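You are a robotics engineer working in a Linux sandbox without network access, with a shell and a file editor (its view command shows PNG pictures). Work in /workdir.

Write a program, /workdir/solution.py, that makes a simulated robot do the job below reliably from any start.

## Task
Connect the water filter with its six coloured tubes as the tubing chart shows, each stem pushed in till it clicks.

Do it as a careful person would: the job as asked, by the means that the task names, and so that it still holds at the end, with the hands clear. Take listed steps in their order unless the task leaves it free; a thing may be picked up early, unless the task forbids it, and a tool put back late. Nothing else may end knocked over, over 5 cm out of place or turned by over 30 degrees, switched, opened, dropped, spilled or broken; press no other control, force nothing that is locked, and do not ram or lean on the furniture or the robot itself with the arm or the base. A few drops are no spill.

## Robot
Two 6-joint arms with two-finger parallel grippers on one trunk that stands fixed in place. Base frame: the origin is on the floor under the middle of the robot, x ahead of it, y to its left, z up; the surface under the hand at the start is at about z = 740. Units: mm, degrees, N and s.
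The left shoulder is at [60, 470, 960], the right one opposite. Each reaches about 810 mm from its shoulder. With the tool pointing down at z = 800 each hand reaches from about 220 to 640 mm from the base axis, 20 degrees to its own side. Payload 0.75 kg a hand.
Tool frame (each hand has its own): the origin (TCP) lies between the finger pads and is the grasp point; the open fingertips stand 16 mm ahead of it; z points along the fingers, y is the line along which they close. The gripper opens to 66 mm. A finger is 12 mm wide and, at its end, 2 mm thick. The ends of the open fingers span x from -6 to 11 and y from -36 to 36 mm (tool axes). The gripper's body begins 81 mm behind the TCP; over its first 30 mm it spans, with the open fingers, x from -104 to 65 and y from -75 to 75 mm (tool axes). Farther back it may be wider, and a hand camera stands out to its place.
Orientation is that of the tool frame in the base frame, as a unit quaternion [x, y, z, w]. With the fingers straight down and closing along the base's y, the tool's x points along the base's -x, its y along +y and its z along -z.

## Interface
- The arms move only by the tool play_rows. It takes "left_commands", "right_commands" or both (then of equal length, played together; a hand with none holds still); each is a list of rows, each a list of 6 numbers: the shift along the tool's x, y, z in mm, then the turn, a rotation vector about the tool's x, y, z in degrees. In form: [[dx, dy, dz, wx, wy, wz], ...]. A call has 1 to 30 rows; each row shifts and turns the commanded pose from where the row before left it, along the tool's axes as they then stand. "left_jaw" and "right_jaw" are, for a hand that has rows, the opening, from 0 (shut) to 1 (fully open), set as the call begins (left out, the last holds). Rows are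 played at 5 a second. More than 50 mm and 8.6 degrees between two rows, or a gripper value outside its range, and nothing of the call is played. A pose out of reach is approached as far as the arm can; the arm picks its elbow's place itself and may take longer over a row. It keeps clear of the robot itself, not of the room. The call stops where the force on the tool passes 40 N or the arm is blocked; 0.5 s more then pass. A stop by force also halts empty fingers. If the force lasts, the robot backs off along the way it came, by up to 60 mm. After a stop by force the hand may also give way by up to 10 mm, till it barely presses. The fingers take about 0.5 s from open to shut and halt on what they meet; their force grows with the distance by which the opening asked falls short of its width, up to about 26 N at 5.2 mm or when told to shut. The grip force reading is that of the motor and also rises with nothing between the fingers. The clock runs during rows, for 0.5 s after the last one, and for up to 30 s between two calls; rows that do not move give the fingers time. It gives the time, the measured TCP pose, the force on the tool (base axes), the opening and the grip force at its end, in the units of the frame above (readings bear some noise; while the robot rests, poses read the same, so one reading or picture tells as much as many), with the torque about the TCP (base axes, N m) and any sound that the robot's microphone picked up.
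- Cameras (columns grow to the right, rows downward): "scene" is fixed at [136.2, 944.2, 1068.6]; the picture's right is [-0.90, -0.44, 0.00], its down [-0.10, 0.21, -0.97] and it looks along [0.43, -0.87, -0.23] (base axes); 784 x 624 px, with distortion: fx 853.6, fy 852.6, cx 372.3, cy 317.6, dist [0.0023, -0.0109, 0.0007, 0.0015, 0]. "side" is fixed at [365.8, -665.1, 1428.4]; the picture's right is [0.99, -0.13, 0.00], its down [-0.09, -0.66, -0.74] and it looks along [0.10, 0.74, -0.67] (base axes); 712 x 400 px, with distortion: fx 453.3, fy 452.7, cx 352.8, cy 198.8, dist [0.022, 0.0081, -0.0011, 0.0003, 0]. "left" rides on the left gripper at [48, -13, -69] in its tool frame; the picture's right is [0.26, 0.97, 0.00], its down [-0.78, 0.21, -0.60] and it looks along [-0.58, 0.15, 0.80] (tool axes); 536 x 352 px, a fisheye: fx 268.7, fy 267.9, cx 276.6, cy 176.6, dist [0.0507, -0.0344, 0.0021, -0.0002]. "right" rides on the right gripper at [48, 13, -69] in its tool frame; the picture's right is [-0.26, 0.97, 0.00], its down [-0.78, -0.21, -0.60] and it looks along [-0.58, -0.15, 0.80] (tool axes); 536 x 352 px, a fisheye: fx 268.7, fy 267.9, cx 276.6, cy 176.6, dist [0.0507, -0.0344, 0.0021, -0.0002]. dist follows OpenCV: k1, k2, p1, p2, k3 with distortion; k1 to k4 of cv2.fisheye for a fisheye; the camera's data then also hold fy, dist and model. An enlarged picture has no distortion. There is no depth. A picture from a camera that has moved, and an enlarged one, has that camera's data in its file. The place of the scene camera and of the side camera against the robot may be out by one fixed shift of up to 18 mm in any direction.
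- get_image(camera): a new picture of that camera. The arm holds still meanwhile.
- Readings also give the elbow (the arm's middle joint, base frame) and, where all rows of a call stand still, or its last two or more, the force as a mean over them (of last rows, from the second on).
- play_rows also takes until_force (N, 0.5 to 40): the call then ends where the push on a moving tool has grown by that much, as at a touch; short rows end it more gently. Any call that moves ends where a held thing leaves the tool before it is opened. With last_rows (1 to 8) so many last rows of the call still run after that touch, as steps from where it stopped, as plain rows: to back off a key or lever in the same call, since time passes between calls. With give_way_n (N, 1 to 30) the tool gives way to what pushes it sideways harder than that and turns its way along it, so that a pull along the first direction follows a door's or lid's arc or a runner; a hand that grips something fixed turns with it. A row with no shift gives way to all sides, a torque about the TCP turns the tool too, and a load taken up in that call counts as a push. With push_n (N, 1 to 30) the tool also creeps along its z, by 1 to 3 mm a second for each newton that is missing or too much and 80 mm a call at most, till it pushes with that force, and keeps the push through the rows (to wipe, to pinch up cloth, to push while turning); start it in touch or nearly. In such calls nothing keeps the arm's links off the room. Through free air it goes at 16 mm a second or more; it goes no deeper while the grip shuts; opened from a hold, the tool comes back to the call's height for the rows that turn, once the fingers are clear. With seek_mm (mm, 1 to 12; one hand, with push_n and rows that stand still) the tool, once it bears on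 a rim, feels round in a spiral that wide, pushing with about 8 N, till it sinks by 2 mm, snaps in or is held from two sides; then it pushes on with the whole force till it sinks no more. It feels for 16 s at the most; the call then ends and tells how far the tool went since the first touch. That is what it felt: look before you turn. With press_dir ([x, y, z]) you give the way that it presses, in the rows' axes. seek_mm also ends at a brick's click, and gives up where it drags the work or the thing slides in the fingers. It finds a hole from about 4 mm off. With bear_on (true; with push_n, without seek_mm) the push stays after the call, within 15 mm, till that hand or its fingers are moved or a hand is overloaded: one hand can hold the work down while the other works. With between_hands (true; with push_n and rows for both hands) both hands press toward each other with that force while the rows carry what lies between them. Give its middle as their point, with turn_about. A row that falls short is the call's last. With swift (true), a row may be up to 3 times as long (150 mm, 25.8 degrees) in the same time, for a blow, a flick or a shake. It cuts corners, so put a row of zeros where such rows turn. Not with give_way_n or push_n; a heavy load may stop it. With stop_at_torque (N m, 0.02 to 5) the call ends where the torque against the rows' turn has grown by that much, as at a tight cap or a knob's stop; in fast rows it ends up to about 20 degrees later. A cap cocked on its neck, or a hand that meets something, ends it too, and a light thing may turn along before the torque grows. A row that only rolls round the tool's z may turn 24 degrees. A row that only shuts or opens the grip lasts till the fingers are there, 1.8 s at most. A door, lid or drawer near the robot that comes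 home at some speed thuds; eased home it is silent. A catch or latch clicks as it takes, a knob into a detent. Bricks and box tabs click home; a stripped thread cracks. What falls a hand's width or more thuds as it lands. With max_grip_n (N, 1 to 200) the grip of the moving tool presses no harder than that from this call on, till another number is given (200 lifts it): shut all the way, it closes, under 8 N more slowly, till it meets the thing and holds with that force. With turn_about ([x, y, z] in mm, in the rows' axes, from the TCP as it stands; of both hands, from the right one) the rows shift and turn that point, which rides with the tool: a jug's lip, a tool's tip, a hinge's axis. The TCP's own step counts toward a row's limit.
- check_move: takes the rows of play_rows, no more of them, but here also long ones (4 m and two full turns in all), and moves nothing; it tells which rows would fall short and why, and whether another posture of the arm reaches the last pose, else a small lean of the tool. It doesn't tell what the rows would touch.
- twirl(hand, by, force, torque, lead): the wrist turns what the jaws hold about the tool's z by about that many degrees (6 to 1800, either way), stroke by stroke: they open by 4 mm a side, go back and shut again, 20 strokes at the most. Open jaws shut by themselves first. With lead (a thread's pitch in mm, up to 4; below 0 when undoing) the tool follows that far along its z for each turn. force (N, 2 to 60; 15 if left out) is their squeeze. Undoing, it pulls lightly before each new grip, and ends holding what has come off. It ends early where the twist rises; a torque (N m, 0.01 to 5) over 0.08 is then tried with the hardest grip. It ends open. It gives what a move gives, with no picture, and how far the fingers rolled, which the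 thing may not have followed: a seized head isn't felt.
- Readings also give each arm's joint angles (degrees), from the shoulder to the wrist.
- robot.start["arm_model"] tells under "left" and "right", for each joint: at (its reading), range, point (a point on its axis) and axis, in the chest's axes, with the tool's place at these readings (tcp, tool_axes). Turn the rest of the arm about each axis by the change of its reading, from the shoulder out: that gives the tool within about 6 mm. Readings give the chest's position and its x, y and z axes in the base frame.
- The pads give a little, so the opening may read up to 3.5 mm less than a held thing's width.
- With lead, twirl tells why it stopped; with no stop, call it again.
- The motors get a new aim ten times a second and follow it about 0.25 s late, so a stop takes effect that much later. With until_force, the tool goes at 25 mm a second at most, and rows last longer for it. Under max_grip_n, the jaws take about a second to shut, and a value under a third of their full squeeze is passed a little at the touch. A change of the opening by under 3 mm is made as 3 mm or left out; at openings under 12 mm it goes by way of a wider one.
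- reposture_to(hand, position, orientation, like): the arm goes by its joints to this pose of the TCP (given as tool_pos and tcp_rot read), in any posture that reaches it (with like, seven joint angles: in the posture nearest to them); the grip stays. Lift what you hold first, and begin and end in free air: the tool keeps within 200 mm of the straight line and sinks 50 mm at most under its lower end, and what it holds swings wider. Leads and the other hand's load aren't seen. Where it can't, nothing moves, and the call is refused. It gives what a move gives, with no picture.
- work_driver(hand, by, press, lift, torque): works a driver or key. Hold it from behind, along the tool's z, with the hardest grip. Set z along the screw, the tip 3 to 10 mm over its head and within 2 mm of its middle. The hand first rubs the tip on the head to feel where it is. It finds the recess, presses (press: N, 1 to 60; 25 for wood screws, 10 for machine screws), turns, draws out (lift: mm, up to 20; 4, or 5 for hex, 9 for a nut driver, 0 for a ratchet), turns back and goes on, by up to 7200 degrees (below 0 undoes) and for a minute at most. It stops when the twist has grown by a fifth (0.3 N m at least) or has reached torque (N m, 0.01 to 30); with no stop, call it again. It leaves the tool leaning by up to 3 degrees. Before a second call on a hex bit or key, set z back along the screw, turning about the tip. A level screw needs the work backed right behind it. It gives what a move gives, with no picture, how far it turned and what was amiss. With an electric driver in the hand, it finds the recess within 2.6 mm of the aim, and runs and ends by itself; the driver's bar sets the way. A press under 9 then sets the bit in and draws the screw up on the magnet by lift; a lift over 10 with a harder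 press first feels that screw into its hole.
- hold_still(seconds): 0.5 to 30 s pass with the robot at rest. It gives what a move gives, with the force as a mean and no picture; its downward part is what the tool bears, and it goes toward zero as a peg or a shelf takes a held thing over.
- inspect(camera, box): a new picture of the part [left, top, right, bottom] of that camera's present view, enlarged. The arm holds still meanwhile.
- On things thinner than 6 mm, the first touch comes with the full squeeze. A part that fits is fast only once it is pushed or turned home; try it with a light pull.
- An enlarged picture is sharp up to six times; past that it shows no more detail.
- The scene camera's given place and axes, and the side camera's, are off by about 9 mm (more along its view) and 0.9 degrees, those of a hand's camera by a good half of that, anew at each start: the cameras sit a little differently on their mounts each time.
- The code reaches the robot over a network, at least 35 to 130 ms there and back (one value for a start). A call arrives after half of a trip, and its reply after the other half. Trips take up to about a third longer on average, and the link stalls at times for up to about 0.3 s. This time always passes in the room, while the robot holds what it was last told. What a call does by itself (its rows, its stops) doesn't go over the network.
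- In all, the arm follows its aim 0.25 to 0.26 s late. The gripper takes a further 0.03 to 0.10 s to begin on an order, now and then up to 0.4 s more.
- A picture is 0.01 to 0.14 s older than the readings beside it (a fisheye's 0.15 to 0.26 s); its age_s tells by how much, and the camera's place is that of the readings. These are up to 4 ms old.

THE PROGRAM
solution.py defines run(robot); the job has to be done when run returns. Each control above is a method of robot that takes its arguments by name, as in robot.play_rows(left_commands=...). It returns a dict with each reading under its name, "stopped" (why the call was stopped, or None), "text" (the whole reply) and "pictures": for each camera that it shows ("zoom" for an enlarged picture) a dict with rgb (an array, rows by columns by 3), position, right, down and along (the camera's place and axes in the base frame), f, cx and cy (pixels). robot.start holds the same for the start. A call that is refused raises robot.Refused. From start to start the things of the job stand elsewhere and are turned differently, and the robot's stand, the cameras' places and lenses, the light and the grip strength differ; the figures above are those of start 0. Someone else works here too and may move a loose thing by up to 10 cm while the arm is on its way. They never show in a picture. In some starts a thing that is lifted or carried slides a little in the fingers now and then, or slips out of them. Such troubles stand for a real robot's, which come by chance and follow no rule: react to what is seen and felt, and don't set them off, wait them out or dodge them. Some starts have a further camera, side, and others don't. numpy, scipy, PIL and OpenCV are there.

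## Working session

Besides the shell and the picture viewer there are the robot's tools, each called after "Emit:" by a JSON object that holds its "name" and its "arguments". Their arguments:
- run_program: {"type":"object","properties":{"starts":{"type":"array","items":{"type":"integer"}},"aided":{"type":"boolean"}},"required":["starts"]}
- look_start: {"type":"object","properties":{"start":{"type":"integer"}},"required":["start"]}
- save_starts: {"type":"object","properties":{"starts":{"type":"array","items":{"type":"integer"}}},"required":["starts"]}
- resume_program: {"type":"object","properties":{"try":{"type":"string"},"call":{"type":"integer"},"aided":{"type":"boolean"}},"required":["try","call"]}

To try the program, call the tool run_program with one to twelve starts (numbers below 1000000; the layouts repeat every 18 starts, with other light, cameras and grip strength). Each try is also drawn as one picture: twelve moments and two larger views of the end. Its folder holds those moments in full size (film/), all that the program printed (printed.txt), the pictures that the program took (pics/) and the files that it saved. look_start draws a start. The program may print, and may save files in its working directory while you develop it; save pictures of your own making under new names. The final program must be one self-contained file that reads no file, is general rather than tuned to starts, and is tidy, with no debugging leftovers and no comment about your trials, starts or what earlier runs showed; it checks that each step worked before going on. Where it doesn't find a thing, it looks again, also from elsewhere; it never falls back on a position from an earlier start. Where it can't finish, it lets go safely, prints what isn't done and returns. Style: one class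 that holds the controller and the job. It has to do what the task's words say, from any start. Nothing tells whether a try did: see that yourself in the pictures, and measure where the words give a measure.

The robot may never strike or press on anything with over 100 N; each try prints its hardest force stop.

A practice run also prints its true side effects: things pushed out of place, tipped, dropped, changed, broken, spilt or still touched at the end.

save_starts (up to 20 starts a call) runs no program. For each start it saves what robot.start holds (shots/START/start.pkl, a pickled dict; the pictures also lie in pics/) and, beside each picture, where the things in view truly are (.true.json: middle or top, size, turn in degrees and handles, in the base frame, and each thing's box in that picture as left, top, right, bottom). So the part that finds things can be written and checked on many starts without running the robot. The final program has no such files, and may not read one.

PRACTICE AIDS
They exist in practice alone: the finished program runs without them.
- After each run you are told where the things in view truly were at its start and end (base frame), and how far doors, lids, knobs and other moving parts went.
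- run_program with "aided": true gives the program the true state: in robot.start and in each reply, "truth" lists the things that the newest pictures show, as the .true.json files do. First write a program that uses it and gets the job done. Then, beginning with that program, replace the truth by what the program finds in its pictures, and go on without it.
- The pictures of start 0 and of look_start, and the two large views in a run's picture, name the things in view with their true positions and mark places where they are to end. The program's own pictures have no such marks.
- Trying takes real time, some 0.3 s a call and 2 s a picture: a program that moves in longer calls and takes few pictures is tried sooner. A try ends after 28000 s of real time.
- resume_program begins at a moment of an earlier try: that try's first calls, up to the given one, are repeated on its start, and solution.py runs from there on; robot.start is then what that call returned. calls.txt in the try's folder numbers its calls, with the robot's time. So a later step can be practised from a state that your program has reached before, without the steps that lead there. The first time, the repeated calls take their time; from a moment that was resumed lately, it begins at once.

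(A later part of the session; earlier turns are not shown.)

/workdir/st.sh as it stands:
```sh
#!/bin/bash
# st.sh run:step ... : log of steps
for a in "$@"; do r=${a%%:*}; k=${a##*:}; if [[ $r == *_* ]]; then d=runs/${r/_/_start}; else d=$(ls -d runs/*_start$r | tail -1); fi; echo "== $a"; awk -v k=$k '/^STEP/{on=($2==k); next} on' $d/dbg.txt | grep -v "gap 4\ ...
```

Emit:
{"name": "run_program", "arguments": {"starts": [43,45,46,47,48,49,50,51,52,53,54,59], "aided": true}}

```text
start 43: the program ran to its end; ended at 3388 s after 2142 calls; force stops 13, the hardest at 40 N; side effects: none; picture: runs/034_start43/film.png
truly, at the start (base frame, mm): red tube middle [395.0, 296.0, 748.0]; red stem plug middle [495.0, 290.0, 747.0], turned -113.0 degrees; red stem plug middle [481.0, 245.0, 748.0], turned -102.0 degrees; white tube middle [313.0, 371.0, 745.0]; white stem plug middle [415.0, 422.0, 747.0], turned -83.0 degrees; white stem plug middle [401.0, 299.0, 749.0], turned -110.0 degrees; green tube middle [362.0, 53.0, 744.0]; green stem plug middle [464.0, 78.0, 747.0], turned -96.0 degrees; green stem plug middle [456.0, 10.0, 747.0], turned -95.0 degrees; blue tube middle [403.0, 268.0, 744.0]; blue stem plug middle [523.0, 245.0, 747.0], turned -116.0 degrees; blue stem plug middle [482.0, 184.0, 747.0], turned -118.0 degrees; black tube middle [269.0, 7.0, 746.0]; black stem plug middle [352.0, 74.0, 748.0], turned -72.0 degrees; black stem plug middle [376.0, -21.0, 747.0], turned -86.0 degrees; yellow tube middle [428.0, -276.0, 752.0]
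truly, at the end (base frame, mm): red tube middle [470.0, 376.0, 774.0]; red stem plug middle [567.0, 420.0, 785.0], turned -89.0 degrees; red stem plug middle [567.0, 335.0, 785.0], turned -90.0 degrees; white tube middle [470.0, 249.0, 773.0]; white stem plug middle [567.0, 285.0, 785.0], turned -89.0 degrees; white stem plug middle [567.0, 215.0, 785.0], turned -90.0 degrees; green tube middle [470.0, 127.0, 775.0]; green stem plug middle [567.0, 165.0, 785.0], turned -89.0 degrees; green stem plug middle [566.0, 95.0, 785.0], turned -90.0 degrees; blue tube middle [426.0, -121.0, 758.0]; blue stem plug middle [393.0, -136.0, 749.0], turned 136.0 degrees; blue stem plug middle [565.0, -170.0, 785.0], turned -91.0 degrees; black tube middle [481.0, -29.0, 778.0]; black stem plug middle [567.0, -5.0, 785.0], turned 91.0 degrees; black stem plug middle [567.0, -85.0, 785.0], turned 90.0 degrees; yellow tube middle [470.0, -262.0, 765.0]
Not done: the yellow tube is not home in port 10.
Not done: the blue tube is not home in port 6.
seated 9 steps 45

start 45: the program ran to its end; ended at 1641 s after 1110 calls; force stops 2, the hardest at 40 N; side effects: none; picture: runs/034_start45/film.png
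truly, at the start (base frame, mm): red tube middle [348.0, 308.0, 744.0]; red stem plug middle [450.0, 327.0, 747.0], turned -98.0 degrees; red stem plug middle [440.0, 260.0, 747.0], turned -98.0 degrees; white tube middle [356.0, 470.0, 744.0]; white stem plug middle [458.0, 490.0, 747.0], turned -98.0 degrees; white stem plug middle [448.0, 423.0, 747.0], turned -98.0 degrees; green tube middle [321.0, 49.0, 746.0]; green stem plug middle [419.0, 33.0, 748.0], turned -118.0 degrees; green stem plug middle [405.0, -2.0, 748.0], turned -103.0 degrees; blue tube middle [358.0, 91.0, 744.0]; blue stem plug middle [427.0, 186.0, 747.0], turned -53.0 degrees; blue stem plug middle [473.0, 129.0, 747.0], turned -56.0 degrees; black tube middle [265.0, -34.0, 744.0]; black stem plug middle [369.0, -39.0, 747.0], turned -113.0 degrees; black stem plug middle [343.0, -102.0, 747.0], turned -113.0 degrees; yellow tube middle [386.0, -290.0, 752.0]
truly, at the end (base frame, mm): red tube middle [420.0, 377.0, 773.0]; red stem plug middle [517.0, 420.0, 785.0], turned -90.0 degrees; red stem plug middle [517.0, 335.0, 785.0], turned -90.0 degrees; white tube middle [419.0, 248.0, 772.0]; white stem plug middle [516.0, 285.0, 785.0], turned -90.0 degrees; white stem plug middle [517.0, 215.0, 785.0], turned -90.0 degrees; green tube middle [420.0, 128.0, 774.0]; green stem plug middle [517.0, 165.0, 785.0], turned -89.0 degrees; green stem plug middle [517.0, 95.0, 785.0], turned -90.0 degrees; blue tube middle [415.0, -62.0, 771.0]; blue stem plug middle [517.0, 45.0, 785.0], turned -90.0 degrees; blue stem plug middle [517.0, -170.0, 785.0], turned -91.0 degrees; black tube middle [421.0, -46.0, 769.0]; black stem plug middle [517.0, -5.0, 785.0], turned -90.0 degrees; black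 stem plug middle [517.0, -85.0, 785.0], turned -90.0 degrees; yellow tube middle [420.0, -261.0, 765.0]
seated 11 steps 21

start 46: the program ran to its end; ended at 1936 s after 1327 calls; force stops 1, the hardest at 40 N; side effects: none; picture: runs/034_start46/film.png
truly, at the start (base frame, mm): red tube middle [262.0, 223.0, 744.0]; red stem plug middle [361.0, 255.0, 747.0], turned -91.0 degrees; red stem plug middle [359.0, 187.0, 747.0], turned -91.0 degrees; white tube middle [307.0, 391.0, 744.0]; white stem plug middle [404.0, 427.0, 747.0], turned -89.0 degrees; white stem plug middle [406.0, 359.0, 747.0], turned -89.0 degrees; green tube middle [252.0, -12.0, 744.0]; green stem plug middle [338.0, 46.0, 747.0], turned -75.0 degrees; green stem plug middle [355.0, -20.0, 747.0], turned -75.0 degrees; blue tube middle [307.0, 33.0, 745.0]; blue stem plug middle [422.0, 65.0, 747.0], turned -91.0 degrees; blue stem plug middle [419.0, -3.0, 747.0], turned -90.0 degrees; black tube middle [322.0, -202.0, 744.0]; black stem plug middle [403.0, -137.0, 747.0], turned -70.0 degrees; black stem plug middle [426.0, -201.0, 747.0], turned -70.0 degrees; yellow tube middle [320.0, -354.0, 752.0]
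truly, at the end (base frame, mm): red tube middle [370.0, 330.0, 772.0]; red stem plug middle [467.0, 370.0, 785.0], turned -90.0 degrees; red stem plug middle [467.0, 285.0, 785.0], turned -90.0 degrees; white tube middle [370.0, 199.0, 773.0]; white stem plug middle [467.0, 235.0, 785.0], turned -90.0 degrees; white stem plug middle [467.0, 165.0, 785.0], turned -90.0 degrees; green tube middle [369.0, 79.0, 774.0]; green stem plug middle [466.0, 115.0, 785.0], turned -90.0 degrees; green stem plug middle [467.0, 45.0, 785.0], turned -90.0 degrees; blue tube middle [365.0, -113.0, 769.0]; blue stem plug middle [466.0, -5.0, 785.0], turned -90.0 degrees; blue stem plug middle [466.0, -220.0, 785.0], turned -91.0 degrees; black tube middle [370.0, -91.0, 772.0]; black stem plug middle [467.0, -55.0, 785.0], turned -91.0 degrees; black stem plug middle [467.0, -135.0, 785.0], turned -91.0 degrees; yellow tube middle [369.0, -314.0, 766.0]
seated 11 steps 25

start 47: the program ran to its end; ended at 3567 s after 2468 calls; force stops 5, the hardest at 41 N; side effects: none; picture: runs/034_start47/film.png
truly, at the start (base frame, mm): red tube middle [427.0, 165.0, 748.0]; red stem plug middle [510.0, 224.0, 747.0], turned -72.0 degrees; red stem plug middle [531.0, 159.0, 747.0], turned -72.0 degrees; white tube middle [397.0, 319.0, 744.0]; white stem plug middle [489.0, 366.0, 747.0], turned -82.0 degrees; white stem plug middle [498.0, 299.0, 747.0], turned -82.0 degrees; green tube middle [370.0, 49.0, 744.0]; green stem plug middle [474.0, 49.0, 747.0], turned -109.0 degrees; green stem plug middle [452.0, -16.0, 747.0], turned -109.0 degrees; blue tube middle [318.0, 163.0, 744.0]; blue stem plug middle [436.0, 174.0, 747.0], turned -102.0 degrees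; blue stem plug middle [422.0, 108.0, 747.0], turned -102.0 degrees; black tube middle [401.0, -199.0, 744.0]; black stem plug middle [487.0, -141.0, 747.0], turned -75.0 degrees; black stem plug middle [504.0, -207.0, 747.0], turned -75.0 degrees; yellow tube middle [428.0, -365.0, 752.0]
truly, at the end (base frame, mm): red tube middle [390.0, 510.0, 745.0]; red stem plug middle [453.0, 601.0, 747.0], turned -52.0 degrees; red stem plug middle [499.0, 505.0, 747.0], turned -68.0 degrees; white tube middle [399.0, 372.0, 744.0]; white stem plug middle [494.0, 408.0, 747.0], turned -91.0 degrees; white stem plug middle [499.0, 337.0, 747.0], turned -90.0 degrees; green tube middle [396.0, 69.0, 744.0]; green stem plug middle [496.0, 111.0, 747.0], turned -87.0 degrees; green stem plug middle [491.0, 14.0, 747.0], turned -101.0 degrees; blue tube middle [465.0, -113.0, 772.0]; blue stem plug middle [567.0, -5.0, 785.0], turned -89.0 degrees; blue stem plug middle [567.0, -219.0, 785.0], turned -92.0 degrees; black tube middle [479.0, -67.0, 774.0]; black stem plug middle [566.0, -55.0, 785.0], turned -89.0 degrees; black stem plug middle [567.0, -134.0, 785.0], turned -91.0 degrees; yellow tube middle [470.0, -311.0, 765.0]
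Not done: the green tube is not home in port 4.
Not done: the green tube is not home in port 5.
Not done: the white tube is not home in port 2.
Not done: the white tube is not home in port 3.
Not done: the red tube is not home in port 0.
Not done: the red tube is not home in port 1.
seated 5 steps 45

start 48: the program ran to its end; ended at 2793 s after 1909 calls; force stops 4, the hardest at 40 N; side effects: none; picture: runs/034_start48/film.png
truly, at the start (base frame, mm): red tube middle [318.0, 402.0, 744.0]; red stem plug middle [421.0, 389.0, 747.0], turned -116.0 degrees; red stem plug middle [391.0, 328.0, 747.0], turned -116.0 degrees; white tube middle [390.0, 433.0, 748.0]; white stem plug middle [461.0, 499.0, 747.0], turned -57.0 degrees; white stem plug middle [498.0, 442.0, 747.0], turned -57.0 degrees; green tube middle [416.0, 75.0, 744.0]; green stem plug middle [512.0, 114.0, 747.0], turned -87.0 degrees; green stem plug middle [515.0, 47.0, 747.0], turned -87.0 degrees; blue tube middle [364.0, 257.0, 744.0]; blue stem plug middle [480.0, 283.0, 747.0], turned -94.0 degrees; blue stem plug middle [475.0, 215.0, 747.0], turned -94.0 degrees; black tube middle [372.0, -79.0, 744.0]; black stem plug middle [464.0, -30.0, 747.0], turned -81.0 degrees; black stem plug middle [474.0, -97.0, 747.0], turned -81.0 degrees; yellow tube middle [432.0, -227.0, 752.0]
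truly, at the end (base frame, mm): red tube middle [448.0, 413.0, 758.0]; red stem plug middle [493.0, 524.0, 748.0], turned -43.0 degrees; red stem plug middle [567.0, 385.0, 785.0], turned -90.0 degrees; white tube middle [471.0, 318.0, 782.0]; white stem plug middle [567.0, 335.0, 785.0], turned -90.0 degrees; white stem plug middle [566.0, 265.0, 785.0], turned -89.0 degrees; green tube middle [470.0, 178.0, 773.0]; green stem plug middle [566.0, 215.0, 785.0], turned -90.0 degrees; green stem plug middle [567.0, 145.0, 785.0], turned -90.0 degrees; blue tube middle [442.0, 48.0, 755.0]; blue stem plug middle [566.0, 95.0, 785.0], turned -90.0 degrees; blue stem plug middle [425.0, 83.0, 748.0], turned 32.0 degrees; black tube middle [512.0, -31.0, 777.0]; black stem plug middle [566.0, -35.0, 785.0], turned -91.0 degrees; black stem plug middle [567.0, 45.0, 785.0], turned -88.0 degrees; yellow tube middle [470.0, -212.0, 765.0]
Not done: the blue tube is not home in port 9.
Not done: the red tube is not home in port 0.
seated 9 steps 45

start 49: the program ran to its end; ended at 3262 s after 2256 calls; force stops 1, the hardest at 40 N; side effects: none; picture: runs/034_start49/film.png
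truly, at the start (base frame, mm): red tube middle [369.0, 337.0, 744.0]; red stem plug middle [460.0, 386.0, 747.0], turned -81.0 degrees; red stem plug middle [471.0, 319.0, 747.0], turned -81.0 degrees; white tube middle [304.0, 508.0, 744.0]; white stem plug middle [406.0, 531.0, 747.0], turned -96.0 degrees; white stem plug middle [398.0, 463.0, 747.0], turned -96.0 degrees; green tube middle [386.0, 115.0, 746.0]; green stem plug middle [486.0, 141.0, 747.0], turned -95.0 degrees; green stem plug middle [482.0, 75.0, 748.0], turned -94.0 degrees; blue tube middle [306.0, 166.0, 744.0]; blue stem plug middle [425.0, 201.0, 747.0], turned -89.0 degrees; blue stem plug middle [413.0, 111.0, 747.0], turned -100.0 degrees; black tube middle [301.0, 79.0, 748.0]; black stem plug middle [397.0, 56.0, 748.0], turned -122.0 degrees; black stem plug middle [382.0, 18.0, 748.0], turned -109.0 degrees; yellow tube middle [391.0, -234.0, 752.0]
truly, at the end (base frame, mm): red tube middle [345.0, 628.0, 744.0]; red stem plug middle [432.0, 692.0, 747.0], turned -74.0 degrees; red stem plug middle [449.0, 609.0, 747.0], turned -80.0 degrees; white tube middle [304.0, 508.0, 744.0]; white stem plug middle [406.0, 531.0, 747.0], turned -96.0 degrees; white stem plug middle [398.0, 463.0, 747.0], turned -96.0 degrees; green tube middle [343.0, 328.0, 744.0]; green stem plug middle [430.0, 397.0, 747.0], turned -72.0 degrees; green stem plug middle [447.0, 296.0, 747.0], turned -86.0 degrees; blue tube middle [307.0, 163.0, 744.0]; blue stem plug middle [425.0, 177.0, 747.0], turned -99.0 degrees; blue stem plug middle [414.0, 116.0, 747.0], turned -96.0 degrees; black tube middle [410.0, 12.0, 755.0]; black stem plug middle [517.0, 45.0, 785.0], turned -90.0 degrees; black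 stem plug middle [490.0, -64.0, 748.0], turned -112.0 degrees; yellow tube middle [387.0, -230.0, 752.0]
Not done: the yellow tube is not home in port 10.
Not done: the blue tube is not home in port 9.
Not done: the blue tube is not home in port 6.
Not done: the black tube is not home in port 8.
Not done: the green tube is not home in port 4.
Not done: the green tube is not home in port 5.
Not done: the white tube is not home in port 2.
Not done: the white tube is not home in port 3.
Not done: the red tube is not home in port 0.
Not done: the red tube is not home in port 1.
seated 1 steps 45

start 50: the program ran to its end; ended at 4019 s after 2750 calls; force stops 0; side effects: none; picture: runs/034_start50/film.png
truly, at the start (base frame, mm): red tube middle [269.0, 142.0, 744.0]; red stem plug middle [360.0, 192.0, 747.0], turned -80.0 degrees; red stem plug middle [371.0, 125.0, 747.0], turned -80.0 degrees; white tube middle [393.0, 293.0, 744.0]; white stem plug middle [489.0, 333.0, 747.0], turned -87.0 degrees; white stem plug middle [492.0, 265.0, 747.0], turned -87.0 degrees; green tube middle [436.0, -56.0, 744.0]; green stem plug middle [533.0, -20.0, 747.0], turned -89.0 degrees; green stem plug middle [534.0, -88.0, 747.0], turned -89.0 degrees; blue tube middle [376.0, 213.0, 748.0]; blue stem plug middle [491.0, 189.0, 747.0], turned -120.0 degrees; blue stem plug middle [457.0, 130.0, 747.0], turned -120.0 degrees; black tube middle [429.0, -196.0, 744.0]; black stem plug middle [530.0, -171.0, 747.0], turned -95.0 degrees; black stem plug middle [523.0, -239.0, 747.0], turned -95.0 degrees; yellow tube middle [421.0, -337.0, 752.0]
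truly, at the end (base frame, mm): red tube middle [393.0, 520.0, 744.0]; red stem plug middle [462.0, 606.0, 747.0], turned -58.0 degrees; red stem plug middle [498.0, 520.0, 747.0], turned -68.0 degrees; white tube middle [395.0, 375.0, 744.0]; white stem plug middle [488.0, 434.0, 747.0], turned -78.0 degrees; white stem plug middle [497.0, 338.0, 747.0], turned -89.0 degrees; green tube middle [391.0, 205.0, 744.0]; green stem plug middle [497.0, 197.0, 747.0], turned -117.0 degrees; green stem plug middle [451.0, 113.0, 747.0], turned -128.0 degrees; blue tube middle [384.0, 57.0, 744.0]; blue stem plug middle [497.0, 81.0, 747.0], turned -97.0 degrees; blue stem plug middle [495.0, 18.0, 747.0], turned -93.0 degrees; black tube middle [399.0, -89.0, 744.0]; black stem plug middle [498.0, -42.0, 747.0], turned -83.0 degrees; black stem plug middle [496.0, -132.0, 747.0], turned -94.0 degrees; yellow tube middle [437.0, -322.0, 752.0]
Not done: the yellow tube is not home in port 10.
Not done: the blue tube is not home in port 9.
Not done: the blue tube is not home in port 6.
Not done: the black tube is not home in port 8.
Not done: the black tube is not home in port 7.
Not done: the green tube is not home in port 4.
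Not done: the green tube is not home in port 5.
Not done: the white tube is not home in port 2.
Not done: the white tube is not home in port 3.
Not done: the red tube is not home in port 0.
Not done: the red tube is not home in port 1.
seated 0 steps 45

start 51: the program ran to its end; ended at 2423 s after 1645 calls; force stops 9, the hardest at 45 N; side effects: none; picture: runs/034_start51/film.png
truly, at the start (base frame, mm): red tube middle [424.0, 106.0, 744.0]; red stem plug middle [497.0, 174.0, 747.0], turned -60.0 degrees; red stem plug middle [531.0, 115.0, 747.0], turned -60.0 degrees; white tube middle [411.0, 264.0, 744.0]; white stem plug middle [477.0, 344.0, 747.0], turned -59.0 degrees; white stem plug middle [512.0, 286.0, 747.0], turned -59.0 degrees; green tube middle [328.0, -81.0, 744.0]; green stem plug middle [429.0, -79.0, 747.0], turned -109.0 degrees; green stem plug middle [413.0, -143.0, 747.0], turned -108.0 degrees; blue tube middle [286.0, 27.0, 746.0]; blue stem plug middle [392.0, 57.0, 750.0], turned 117.0 degrees; blue stem plug middle [394.0, 30.0, 751.0], turned 81.0 degrees; black tube middle [417.0, -296.0, 744.0]; black stem plug middle [495.0, -227.0, 747.0], turned -68.0 degrees; black stem plug middle [520.0, -290.0, 747.0], turned -68.0 degrees; yellow tube middle [430.0, -444.0, 752.0]
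truly, at the end (base frame, mm): red tube middle [470.0, 238.0, 773.0]; red stem plug middle [567.0, 270.0, 785.0], turned -89.0 degrees; red stem plug middle [566.0, 185.0, 785.0], turned -90.0 degrees; white tube middle [469.0, 96.0, 774.0]; white stem plug middle [566.0, 135.0, 785.0], turned -89.0 degrees; white stem plug middle [567.0, 65.0, 785.0], turned -90.0 degrees; green tube middle [469.0, -20.0, 773.0]; green stem plug middle [566.0, 15.0, 785.0], turned -92.0 degrees; green stem plug middle [567.0, -55.0, 785.0], turned -89.0 degrees; blue tube middle [484.0, -187.0, 783.0]; blue stem plug middle [567.0, -320.0, 785.0], turned 89.0 degrees; blue stem plug middle [567.0, -105.0, 785.0], turned 90.0 degrees; black tube middle [469.0, -197.0, 771.0]; black stem plug middle [566.0, -155.0, 785.0], turned -90.0 degrees; black stem plug middle [566.0, -235.0, 785.0], turned -90.0 degrees; yellow tube middle [479.0, -386.0, 780.0]
seated 11 steps 33

start 52: the program ran to its end; ended at 1220 s after 882 calls; force stops 8, the hardest at 48 N; side effects: none; picture: runs/034_start52/film.png
truly, at the start (base frame, mm): red tube middle [388.0, 276.0, 744.0]; red stem plug middle [492.0, 276.0, 747.0], turned -109.0 degrees; red stem plug middle [469.0, 212.0, 747.0], turned -109.0 degrees; white tube middle [344.0, 382.0, 744.0]; white stem plug middle [440.0, 421.0, 747.0], turned -87.0 degrees; white stem plug middle [443.0, 353.0, 747.0], turned -87.0 degrees; green tube middle [354.0, -41.0, 746.0]; green stem plug middle [420.0, 33.0, 747.0], turned -62.0 degrees; green stem plug middle [449.0, -8.0, 753.0], turned -52.0 degrees; blue tube middle [386.0, 82.0, 744.0]; blue stem plug middle [488.0, 142.0, 747.0], turned -76.0 degrees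; blue stem plug middle [504.0, 76.0, 747.0], turned -76.0 degrees; black tube middle [415.0, -49.0, 744.0]; black stem plug middle [518.0, -56.0, 747.0], turned -114.0 degrees; black stem plug middle [492.0, -119.0, 747.0], turned -113.0 degrees; yellow tube middle [418.0, -336.0, 752.0]
truly, at the end (base frame, mm): red tube middle [470.0, 327.0, 773.0]; red stem plug middle [567.0, 370.0, 785.0], turned -90.0 degrees; red stem plug middle [567.0, 285.0, 785.0], turned -90.0 degrees; white tube middle [470.0, 199.0, 773.0]; white stem plug middle [567.0, 235.0, 785.0], turned -90.0 degrees; white stem plug middle [567.0, 165.0, 785.0], turned -90.0 degrees; green tube middle [470.0, 77.0, 774.0]; green stem plug middle [567.0, 115.0, 785.0], turned -90.0 degrees; green stem plug middle [567.0, 45.0, 785.0], turned -90.0 degrees; blue tube middle [465.0, -114.0, 771.0]; blue stem plug middle [567.0, -5.0, 785.0], turned -89.0 degrees; blue stem plug middle [567.0, -220.0, 785.0], turned -91.0 degrees; black tube middle [470.0, -91.0, 771.0]; black stem plug middle [566.0, -55.0, 785.0], turned -89.0 degrees; black stem plug middle [567.0, -135.0, 785.0], turned -90.0 degrees; yellow tube middle [469.0, -315.0, 766.0]
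seated 11 steps 16

start 53: the program ran to its end; ended at 1674 s after 1149 calls; force stops 1, the hardest at 40 N; side effects: none; picture: runs/034_start53/film.png
truly, at the start (base frame, mm): red tube middle [287.0, 203.0, 744.0]; red stem plug middle [379.0, 250.0, 747.0], turned -82.0 degrees; red stem plug middle [389.0, 183.0, 747.0], turned -82.0 degrees; white tube middle [426.0, 415.0, 744.0]; white stem plug middle [527.0, 439.0, 747.0], turned -96.0 degrees; white stem plug middle [520.0, 371.0, 747.0], turned -96.0 degrees; green tube middle [380.0, -52.0, 748.0]; green stem plug middle [455.0, 17.0, 748.0], turned -66.0 degrees; green stem plug middle [481.0, -36.0, 748.0], turned -61.0 degrees; blue tube middle [347.0, 128.0, 744.0]; blue stem plug middle [467.0, 148.0, 747.0], turned -103.0 degrees; blue stem plug middle [451.0, 81.0, 747.0], turned -103.0 degrees; black tube middle [333.0, -123.0, 745.0]; black stem plug middle [433.0, -116.0, 749.0], turned -104.0 degrees; black stem plug middle [426.0, -161.0, 747.0], turned -94.0 degrees; yellow tube middle [435.0, -350.0, 752.0]
truly, at the end (base frame, mm): red tube middle [470.0, 330.0, 771.0]; red stem plug middle [567.0, 370.0, 785.0], turned -90.0 degrees; red stem plug middle [566.0, 285.0, 785.0], turned -90.0 degrees; white tube middle [469.0, 199.0, 773.0]; white stem plug middle [566.0, 235.0, 785.0], turned -90.0 degrees; white stem plug middle [566.0, 165.0, 785.0], turned -90.0 degrees; green tube middle [470.0, 76.0, 775.0]; green stem plug middle [567.0, 115.0, 785.0], turned -91.0 degrees; green stem plug middle [567.0, 45.0, 785.0], turned -90.0 degrees; blue tube middle [465.0, -116.0, 769.0]; blue stem plug middle [566.0, -5.0, 785.0], turned -88.0 degrees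; blue stem plug middle [567.0, -220.0, 785.0], turned -91.0 degrees; black tube middle [470.0, -92.0, 771.0]; black stem plug middle [567.0, -55.0, 785.0], turned -90.0 degrees; black stem plug middle [567.0, -135.0, 785.0], turned -90.0 degrees; yellow tube middle [470.0, -311.0, 765.0]
seated 11 steps 22

start 54: the program ran to its end; ended at 1649 s after 1151 calls; force stops 4, the hardest at 42 N; side effects: none; picture: runs/034_start54/film.png
truly, at the start (base frame, mm): red tube middle [316.0, 342.0, 746.0]; red stem plug middle [403.0, 299.0, 748.0], turned -134.0 degrees; red stem plug middle [390.0, 277.0, 748.0], turned -114.0 degrees; white tube middle [353.0, 393.0, 744.0]; white stem plug middle [422.0, 472.0, 747.0], turned -61.0 degrees; white stem plug middle [457.0, 405.0, 747.0], turned -64.0 degrees; green tube middle [376.0, 125.0, 744.0]; green stem plug middle [475.0, 94.0, 747.0], turned -127.0 degrees; green stem plug middle [434.0, 39.0, 747.0], turned -127.0 degrees; blue tube middle [318.0, 249.0, 744.0]; blue stem plug middle [436.0, 248.0, 747.0], turned -107.0 degrees; blue stem plug middle [416.0, 183.0, 747.0], turned -107.0 degrees; black tube middle [372.0, -50.0, 744.0]; black stem plug middle [467.0, -9.0, 747.0], turned -86.0 degrees; black stem plug middle [472.0, -77.0, 747.0], turned -86.0 degrees; yellow tube middle [370.0, -295.0, 752.0]
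truly, at the end (base frame, mm): red tube middle [420.0, 377.0, 774.0]; red stem plug middle [517.0, 420.0, 785.0], turned -90.0 degrees; red stem plug middle [517.0, 335.0, 785.0], turned -90.0 degrees; white tube middle [419.0, 248.0, 774.0]; white stem plug middle [516.0, 285.0, 785.0], turned -89.0 degrees; white stem plug middle [517.0, 215.0, 785.0], turned -90.0 degrees; green tube middle [420.0, 128.0, 774.0]; green stem plug middle [517.0, 165.0, 785.0], turned -90.0 degrees; green stem plug middle [517.0, 95.0, 785.0], turned -90.0 degrees; blue tube middle [415.0, -63.0, 769.0]; blue stem plug middle [517.0, 45.0, 785.0], turned -88.0 degrees; blue stem plug middle [516.0, -170.0, 785.0], turned -91.0 degrees; black tube middle [419.0, -42.0, 772.0]; black stem plug middle [516.0, -5.0, 785.0], turned -89.0 degrees; black stem plug middle [517.0, -85.0, 785.0], turned -91.0 degrees; yellow tube middle [419.0, -264.0, 766.0]
seated 11 steps 22

start 59: the program ran to its end; ended at 3310 s after 2065 calls; force stops 0; side effects: none; picture: runs/034_start59/film.png
truly, at the start (base frame, mm): red tube middle [331.0, 371.0, 744.0]; red stem plug middle [431.0, 345.0, 747.0], turned -124.0 degrees; red stem plug middle [393.0, 288.0, 747.0], turned -124.0 degrees; white tube middle [248.0, 399.0, 745.0]; white stem plug middle [352.0, 435.0, 747.0], turned -89.0 degrees; white stem plug middle [339.0, 345.0, 748.0], turned -100.0 degrees; green tube middle [421.0, 85.0, 744.0]; green stem plug middle [524.0, 98.0, 747.0], turned -102.0 degrees; green stem plug middle [511.0, 31.0, 747.0], turned -102.0 degrees; blue tube middle [379.0, 123.0, 746.0]; blue stem plug middle [462.0, 203.0, 748.0], turned -60.0 degrees; blue stem plug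 middle [474.0, 179.0, 748.0], turned -45.0 degrees; black tube middle [314.0, 4.0, 744.0]; black stem plug middle [413.0, 20.0, 747.0], turned -100.0 degrees; black stem plug middle [410.0, -28.0, 747.0], turned -91.0 degrees; yellow tube middle [439.0, -278.0, 752.0]
truly, at the end (base frame, mm): red tube middle [470.0, 377.0, 773.0]; red stem plug middle [567.0, 420.0, 785.0], turned -90.0 degrees; red stem plug middle [567.0, 335.0, 785.0], turned -90.0 degrees; white tube middle [469.0, 249.0, 772.0]; white stem plug middle [566.0, 285.0, 785.0], turned -90.0 degrees; white stem plug middle [566.0, 215.0, 785.0], turned -90.0 degrees; green tube middle [469.0, 128.0, 774.0]; green stem plug middle [567.0, 165.0, 785.0], turned -90.0 degrees; green stem plug middle [566.0, 95.0, 785.0], turned -90.0 degrees; blue tube middle [427.0, -142.0, 755.0]; blue stem plug middle [456.0, -138.0, 748.0], turned -165.0 degrees; blue stem plug middle [567.0, -170.0, 785.0], turned -90.0 degrees; black tube middle [481.0, -25.0, 778.0]; black stem plug middle [566.0, -5.0, 785.0], turned 91.0 degrees; black stem plug middle [567.0, -85.0, 785.0], turned 89.0 degrees; yellow tube middle [470.0, -260.0, 764.0]
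Not done: the blue tube is not home in port 6.
seated 10 steps 45
```

```bash
cd /workdir; python3 sum.py runs/034_*
```

```text
034_start43 0:mred135 1:mred135 2:mbla-495 3:mred135 4:mwhi-45 5:mblu-270 6:mwhi-45 7:mwhi-45 8:mwhi-45 9:mgre-150 10:mwhi-45 11:YEL10 12:BLA8 13:sbla7 14:BLA8!REOPEN 15:BLA7 16:sblu9 17:mblu-300 18:sblu9 19:BLU9 20:sblu6T 21:GRE5 22:sblu6 23:GRE4 24:sblu6T 25:WHI3 26:sblu6U 27:sblu6U 28:sblu6U 29:WHI2S 30:mred135 31:sblu6U 32:sblu6U 33:RED1S 34:sblu6U 35:sblu6U 36:sblu6U 37:RED0 38:sblu6 39:sblu6 40:yel10(w0.0)!REOPEN 41:yel10(push)S 42:yel10(push)S 43:yel10(push)S 44:yel10(push)S
034_start45 0:mwhi0 1:mred150 2:mgre-150 3:mred150 4:mred150 5:YEL10x2 6:BLA8 7:BLA7 8:sblu9 9:mblu-300(w0.0) 10:mblu-285(w0.0)U 11:BLU9 12:sblu6 13:BLU6S 14:GRE5S 15:GRE4 16:WHI3 17:WHI2 18:RED1 19:RED0 20:-
034_start46 0:mred135 1:mred135 2:mred135 3:mred135 4:mred135 5:mblu-240 6:mgre-75 7:mblu-300 8:mgre-105 9:YEL10 10:BLA8 11:bla7(held) 12:sbla7 13:BLA7 14:sblu9 15:BLU9 16:sblu6 17:BLU6 18:GRE5 19:GRE4x2 20:WHI3x2S 21:WHI2 22:RED1 23:RED0 24:-
034_start47 0:mred135 1:mwhi0 2:mgre-420 3:mgre-90 4:mblu-300 5:mblu-300 6:YEL10S 7:BLA8 8:bla7x4(push)S 9:BLA7 10:BLU9 11:mgre-165 12:mwhi0 13:sblu6 14:blu6x8(push) 15:BLU6 16:gre5(held) 17:mgre-150 18:gre5(held) 19:mgre-150 20:gre5(held) 21:gre5(held) 22:sgre5 23:gre5(held) 24:gre5(held) 25:sgre5 26:gre5(held) 27:gre5(held) 28:gre4(held) 29:gre4(held) 30:gre5(held) 31:sgre5 32:gre5(held) 33:gre5(held) 34:sgre4 35:gre4(held) 36:gre5(held) 37:sgre5 38:gre5(held) 39:gre5(held) 40:gre5(held) 41:gre4(held) 42:sgre4 43:gre4(held) 44:gre4(held)
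034_start48 0:mblu-270 1:mwhi45 2:mred150 3:mgre-150 4:YEL10 5:BLA8 6:bla7(nofit)U 7:sbla7 8:bla7(nofit)U 9:bla7(held)S 10:bla7(nofit)U 11:sbla7 12:sbla7 13:sblu9 14:mblu-300 15:bla7(nofit)U 16:bla7(nofit) 17:bla7x3(enter) 18:bla7(nofit)U 19:bla7(nofit)U 20:sbla7 21:BLU6x2S 22:blu9(stop)S 23:bla7(lift)S 24:sblu9 25:BLA7x2 26:sblu9 27:GRE5 28:GRE4 29:sblu9(w0.0) 30:sblu9 31:sblu9 32:sblu9(w0.0) 33:sblu9 34:WHI3x2 35:BLA8x2!REOPEN 36:sblu9 37:whi2(nofit) 38:sblu9 39:WHI2 40:sblu9 41:RED1S 42:sblu9 43:sblu9 44:sblu9
034_start49 0:mred150 1:mbla-465 2:mbla-465 3:mgre-150 4:mgre-150 5:yel10(held) 6:yel10(held) 7:syel10 8:yel10(held) 9:yel10(held) 10:syel10 11:yel10(held) 12:yel10(held) 13:yel10(held) 14:bla8(held) 15:syel10 16:yel10(held) 17:yel10(held) 18:bla8(held) 19:mbla-465 20:bla8(held) 21:bla8(held) 22:mbla-465 23:bla8(held) 24:bla8(held) 25:mbla-465 26:bla8(held) 27:bla8(held) 28:yel10(held) 29:sbla8 30:bla8(held) 31:syel10 32:yel10(held) 33:yel10(held) 34:yel10(held) 35:bla8(held) 36:yel10(held) 37:sbla8 38:bla8(held) 39:bla8(held) 40:syel10 41:yel10(held) 42:yel10(held) 43:yel10(held) 44:BLA7S
034_start50 0:mblu-315 1:mwhi0 2:mred135 3:mgre-150 4:yel10(held) 5:yel10(held) 6:syel10 7:yel10(held) 8:yel10(held) 9:syel10 10:yel10(held) 11:yel10x4(enter) 12:bla8(held) 13:yel10(held) 14:syel10 15:yel10(held) 16:yel10(held) 17:bla8(held) 18:mbla-465 19:bla8(held) 20:bla8(held) 21:mbla-465 22:bla8(held) 23:bla8(held) 24:mbla-465 25:bla8(held) 26:bla8(held) 27:mbla-465 28:bla8(held) 29:bla8(held) 30:mbla-465 31:bla8(held) 32:bla8(held) 33:yel10(held) 34:sbla8 35:bla8(held) 36:syel10 37:yel10(held) 38:yel10(held) 39:yel10(held) 40:bla8(held) 41:yel10(held) 42:sbla8 43:bla8(held) 44:bla8(held)
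034_start51 0:mred150 1:mgre-150 2:mblu-315 3:mgre-150 4:mblu-300 5:YEL10 6:BLA8x2 7:bla7(w9.7)S 8:bla7(held) 9:sbla7 10:BLA7 11:BLU9S 12:blu6(w4.9) 13:blu6(w4.8)S 14:sblu6 15:sblu6 16:blu6(held) 17:sgre5 18:GRE5 19:sblu6 20:blu6(held)S 21:blu6(held)S 22:blu6(w4.6) 23:GRE4 24:WHI3 25:whi2x8(push) 26:WHI2 27:blu6(held)S 28:sblu6U 29:BLU6 30:RED1 31:RED0 32:-
034_start52 0:mred135 1:mgre-150 2:mbla-465 3:YEL10x2 4:BLA8 5:BLA7x2 6:blu9(push)S 7:BLU9S 8:BLU6 9:GRE5S 10:GRE4S 11:WHI3S 12:WHI2 13:RED1 14:RED0 15:-
034_start53 0:mred150(w0.0) 1:mblu-270(w0.0) 2:mred150 3:mgre-135 4:mgre-135 5:mred150 6:mred150 7:mred150 8:YEL10 9:BLA8 10:BLA7 11:sblu9 12:BLU9S 13:sblu6 14:BLU6 15:GRE5 16:GRE4 17:WHI3 18:WHI2 19:RED1 20:RED0 21:-
034_start54 0:mred135 1:mgre-45 2:mblu-300 3:mblu-300 4:mblu-300 5:mgre-150 6:mgre-150 7:YEL10 8:BLA8 9:bla7(push)S 10:BLA7 11:BLU9 12:sblu6 13:GRE5 14:sblu6 15:BLU6 16:GRE4 17:WHI3S 18:WHI2 19:RED1 20:RED0 21:-
034_start59 0:mbla-465 1:mblu-465 2:mgre-195 3:mgre-195 4:mblu-315 5:mwhi-195 6:mwhi-315 7:mred135 8:mblu-195 9:mwhi15 10:mblu-315 11:mwhi-45 12:YEL10 13:BLA8 14:sbla7 15:BLA8!REOPEN 16:BLA7 17:sblu9 18:BLU9 19:sblu6T 20:GRE5 21:sblu6 22:sblu6 23:GRE4 24:WHI3 25:sblu6T 26:sblu6T 27:sblu6 28:sblu6T 29:sblu6T 30:sblu6T 31:WHI2 32:sblu6 33:sblu6 34:sblu6T 35:RED1 36:sblu6T 37:sblu6T 38:RED0 39:sblu6T 40:sblu6T 41:sblu6 42:sblu6 43:sblu6 44:sblu6
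```

```bash
cd /workdir; ./st.sh 47:16 47:18 49:5 49:14 50:4 50:12; for r in 47 49 50; do grep -m4 "^fingers\|^cal" runs/034_start$r/dbg.txt; done; cat tv.py
```

```text
== 47:16
CONNECT green port 5 cost 0 at -94 -217 8 -10 -1 grip 1 left 18 0 -2 26
  v293 take green -91.5 -217.9 6.9 -10.5 -0.4 fit 0.73
  v294 take green -91.5 -218.0 7.0 -10.4 -0.6 fit 0.68
  grip 13.6 call 1116
  v295 held green 3.5 0.4 -13.3 1.4 -18.0 fit 0.38 tip -30.2 1.0 22.0 w 13.6
  v296 held green 3.0 0.5 -12.6 0.3 -18.0 fit 0.35 tip -29.6 0.7 21.3 w 13.6
    hole None
  v298 held green 2.8 0.5 -12.5 0.3 -17.9 fit 0.35 tip -29.5 0.6 21.1 w 13.6
    hole None
  v300 held green 2.9 0.5 -12.5 0.4 -17.9 fit 0.35 tip -29.5 0.7 21.2 w 13.6
    hole None
RESULT green 5 False call 1141
== 47:18
CONNECT green port 5 cost 0 at -77 -155 9 15 -1 grip 1 left 18 0 -2 26
  v324 take green -75.2 -156.3 6.3 14.7 -0.2 fit 0.71
  v325 take green -75.6 -156.6 7.3 14.7 -1.0 fit 0.66
  grip 13.8 call 1224
  v326 held green 2.2 0.4 -12.0 -0.0 -17.9 fit 0.37 tip -28.8 0.4 20.6 w 13.8
  v327 held green 2.3 0.4 -12.2 0.1 -17.8 fit 0.35 tip -29.0 0.5 20.7 w 13.8
    hole None
  v329 held green 2.2 0.4 -12.1 -0.0 -17.7 fit 0.35 tip -28.9 0.4 20.6 w 13.8
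    hole None
  v331 held green 2.5 0.5 -12.4 -0.0 -17.8 fit 0.35 tip -29.1 0.5 20.9 w 13.8
    hole None
RESULT green 5 False call 1249
== 49:5
CONNECT yellow port 10 cost 0 at -70 -655 6 -1 1 grip 1 right 18 0 -2 26
  v104 take yellow -70.5 -655.1 8.0 -2.3 -0.4 fit 0.74
  v105 take yellow -71.0 -654.9 8.8 -2.4 -1.1 fit 0.69
  grip 13.6 call 354
  v106 held yellow 2.1 -0.1 -12.6 -0.4 -17.2 fit 0.32 tip -28.8 -0.3 20.9 w 13.6
  v107 held yellow 1.9 -0.1 -12.3 -0.7 -17.4 fit 0.30 tip -28.6 -0.4 20.6 w 13.6
    hole None
  v109 held yellow 1.7 -0.0 -11.9 -1.3 -18.1 fit 0.29 tip -28.3 -0.6 20.6 w 13.6
    hole None
  v111 held yellow 2.0 -0.2 -12.5 -1.9 -18.5 fit 0.27 tip -28.5 -1.0 21.3 w 13.6
    hole None
RESULT yellow 10 False call 379
== 49:14
CONNECT black port 8 cost 0 at -83 -461 6 17 -1 grip 4 right 23 0 0 26
  v232 take black -83.5 -462.2 4.8 17.6 1.2 fit 0.61
  v233 take black -83.9 -462.3 5.6 17.3 0.0 fit 0.55
  grip 13.6 call 775
  v234 held black -1.1 -0.4 -12.9 -1.8 -24.5 fit 0.22 tip -24.3 -1.2 24.5 w 13.6
  v235 held black -2.0 -0.3 -12.1 0.2 -23.8 fit 0.29 tip -23.6 -0.3 23.5 w 13.6
    hole None
  v237 held black -1.3 -0.2 -12.7 -0.8 -24.3 fit 0.29 tip -24.2 -0.6 24.3 w 13.6
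    hole None
  v239 held black -1.4 -0.6 -13.3 -0.9 -23.8 fit 0.28 tip -24.2 -0.9 24.6 w 13.6
    hole None
RESULT black 8 False call 800
== 50:4
CONNECT yellow port 10 cost 0 at -129 -628 8 7 1 grip 3 right 18 -10 -2 20
  v96 take yellow -127.8 -628.8 7.1 6.6 -0.4 fit 0.69
  v97 take yellow -128.0 -628.8 7.3 7.0 -0.4 fit 0.62
  grip 14.0 call 313
  v98 held yellow 2.2 -1.1 -13.3 -4.7 -15.5 fit 0.19 tip -29.1 -3.3 20.8 w 13.7
  v99 held yellow 1.7 -0.2 -12.3 0.5 -17.6 fit 0.21 tip -28.3 0.0 20.8 w 13.7
    hole None
  v101 held yellow 2.3 -0.1 -13.1 -0.8 -19.0 fit 0.26 tip -28.8 -0.4 22.3 w 13.7
    hole None
  v103 held yellow 2.5 -0.2 -13.4 -1.8 -18.6 fit 0.26 tip -29.1 -1.0 22.3 w 13.7
    hole None
RESULT yellow 10 False call 338
== 50:12
CONNECT black port 8 cost 0 at -56 -607 8 -5 -2 grip 1 right 18 0 -2 26
  v266 take black -53.6 -608.6 5.0 -4.8 1.0 fit 0.63
  v267 take black -54.8 -608.3 7.1 -5.1 -0.2 fit 0.53
  grip 13.7 call 830
  v268 held black 3.7 -0.3 -12.2 -0.5 -16.3 fit 0.26 tip -30.6 -0.5 20.0 w 13.7
  v269 held black 3.1 -0.0 -10.8 -1.6 -19.9 fit 0.24 tip -29.4 -0.7 20.4 w 13.7
    hole None
  v271 held black 3.4 -0.1 -11.3 -1.9 -20.2 fit 0.25 tip -29.7 -1.0 21.0 w 13.7
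    hole None
  v273 held black 3.4 -0.2 -11.3 -2.0 -20.5 fit 0.26 tip -29.6 -1.1 21.1 w 13.7
    hole None
RESULT black 8 False call 855
fingers left 0.64 -2.3 -6.5 0.2
cal left 29 0.14 0.45 571.5 373.3 739.1 | 0.1 0.0 -0.3 0.1 0.0 -1.0 -0.5 | 3.6 0.4 -0.8 0.7 0.7 0.6
fingers right 0.63 -2.7 -0.6 1.3
cal right 27 0.12 0.23 567.4 373.3 737.5 | 0.1 0.0 -0.4 0.1 0.2 0.8 -1.1 | 3.6 -0.3 -0.7 -0.1 0.1 0.9
fingers left 0.73 -0.8 -3.2 -2.8
cal left 29 0.11 0.48 522.2 471.1 741.9 | 0.0 0.0 -0.2 -0.2 0.1 -0.4 -0.5 | 3.2 0.1 -0.5 0.2 0.2 2.3
fingers right 0.52 3.4 8.6 -7.1
cal right 17 0.16 0.32 502.4 483.8 738.9 | -0.1 -0.0 -1.2 -0.1 0.4 4.4 -1.2 | 2.1 0.0 -0.9 0.3 0.2 -2.3
fingers left 0.72 -4.3 -2.1 1.6
cal left 30 0.12 0.61 578.1 372.6 746.0 | 0.1 -0.0 -0.2 -0.5 -0.3 -0.8 -1.0 | 2.8 -0.2 -1.2 0.2 0.8 3.3
fingers right 0.72 -1.2 8.0 5.9
cal right 29 0.21 0.90 559.5 375.3 741.2 | 0.2 0.0 -0.4 -0.3 -0.2 1.9 2.0 | 3.2 -0.4 -0.6 -0.3 0.5 -0.5
# tv.py cols width run:step[:which]... : the take/held views of steps
from off import *
import sys,re
cols,w=int(sys.argv[1]),int(sys.argv[2]); ims=[]; cache={}
for a in sys.argv[3:]:
    r,k,*which=a.split(':'); run=r if '/' in r else sorted(glob.glob(f'runs/*_start{r}'))[-1] if '_' not in r else 'runs/'+r.replace('_','_start')
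    if run not in cache: cache[run]=load(run)
    j,V=cache[run]; S=V.D['steps']; k=int(k); idx=list(range(S[k]['views'][-1]+1, S[k+1].get('surveys',[S[k+1]])[0]['views'][0] if k+1<len(S) else len(V)))
    if which and which[0]=='s': p=S[k]['step'][2][1]; idx=sorted(S[k]['views'],key=lambda i:abs(j.camera(setup(j,V,[i])[0])[1,3]-p[1]))[:1]
    elif which: idx=[idx[int(x)] for x in which[0].split(',') if -len(idx)<=int(x)<len(idx)]
    for i in idx:
        v=setup(j,V,[i])[0]; im=bgr(v); F=v.get('fits',[])
        if v['tag']=='survey':
            F=[]; c=j.pixels(v,p[:3][None])[0]; e=j.pixels(v,(p[:3]+28*heading(*p[3:]))[None])[0]; cv2.arrowedLine(im,tuple(c.astype(int).tolist()),tuple(e.astype(int).tolist()),(255,0,255),1,cv2.LINE_AA)
            c=np.clip(c,150,im.shape[0]-150).astype(int); im=cv2.resize(im[c[1]-150:c[1]+150,c[0]-150:c[0]+150],(640,640),interpolation=cv2.INTER_CUBIC)
        im=(255*(im/255.)**.75).astype(np.uint8)
        for f in F:
            cam=f['camera']; dots(im,project(v,carry(np.linalg.inv(cam),np.concatenate(j.plug_outline(f['plug'][None],cam[:3,3],0),1))),(255,0,255),1.5)
        cv2.putText(im,f"{r}:{k} v{i} "+' '.join(f"{f['fit']:.2f}" for f in F),(5,30),0,1,(0,255,255),2); ims.append(im)
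mont(ims,cols=cols,w=w)
```

```bash
cd /workdir; python3 tv.py 4 400 47:16:3,4 49:5:3,4 50:4:3,4 47:15:3,4 46:9:3,4 47:12:0 49:44:3
```

```text
(no output)
```

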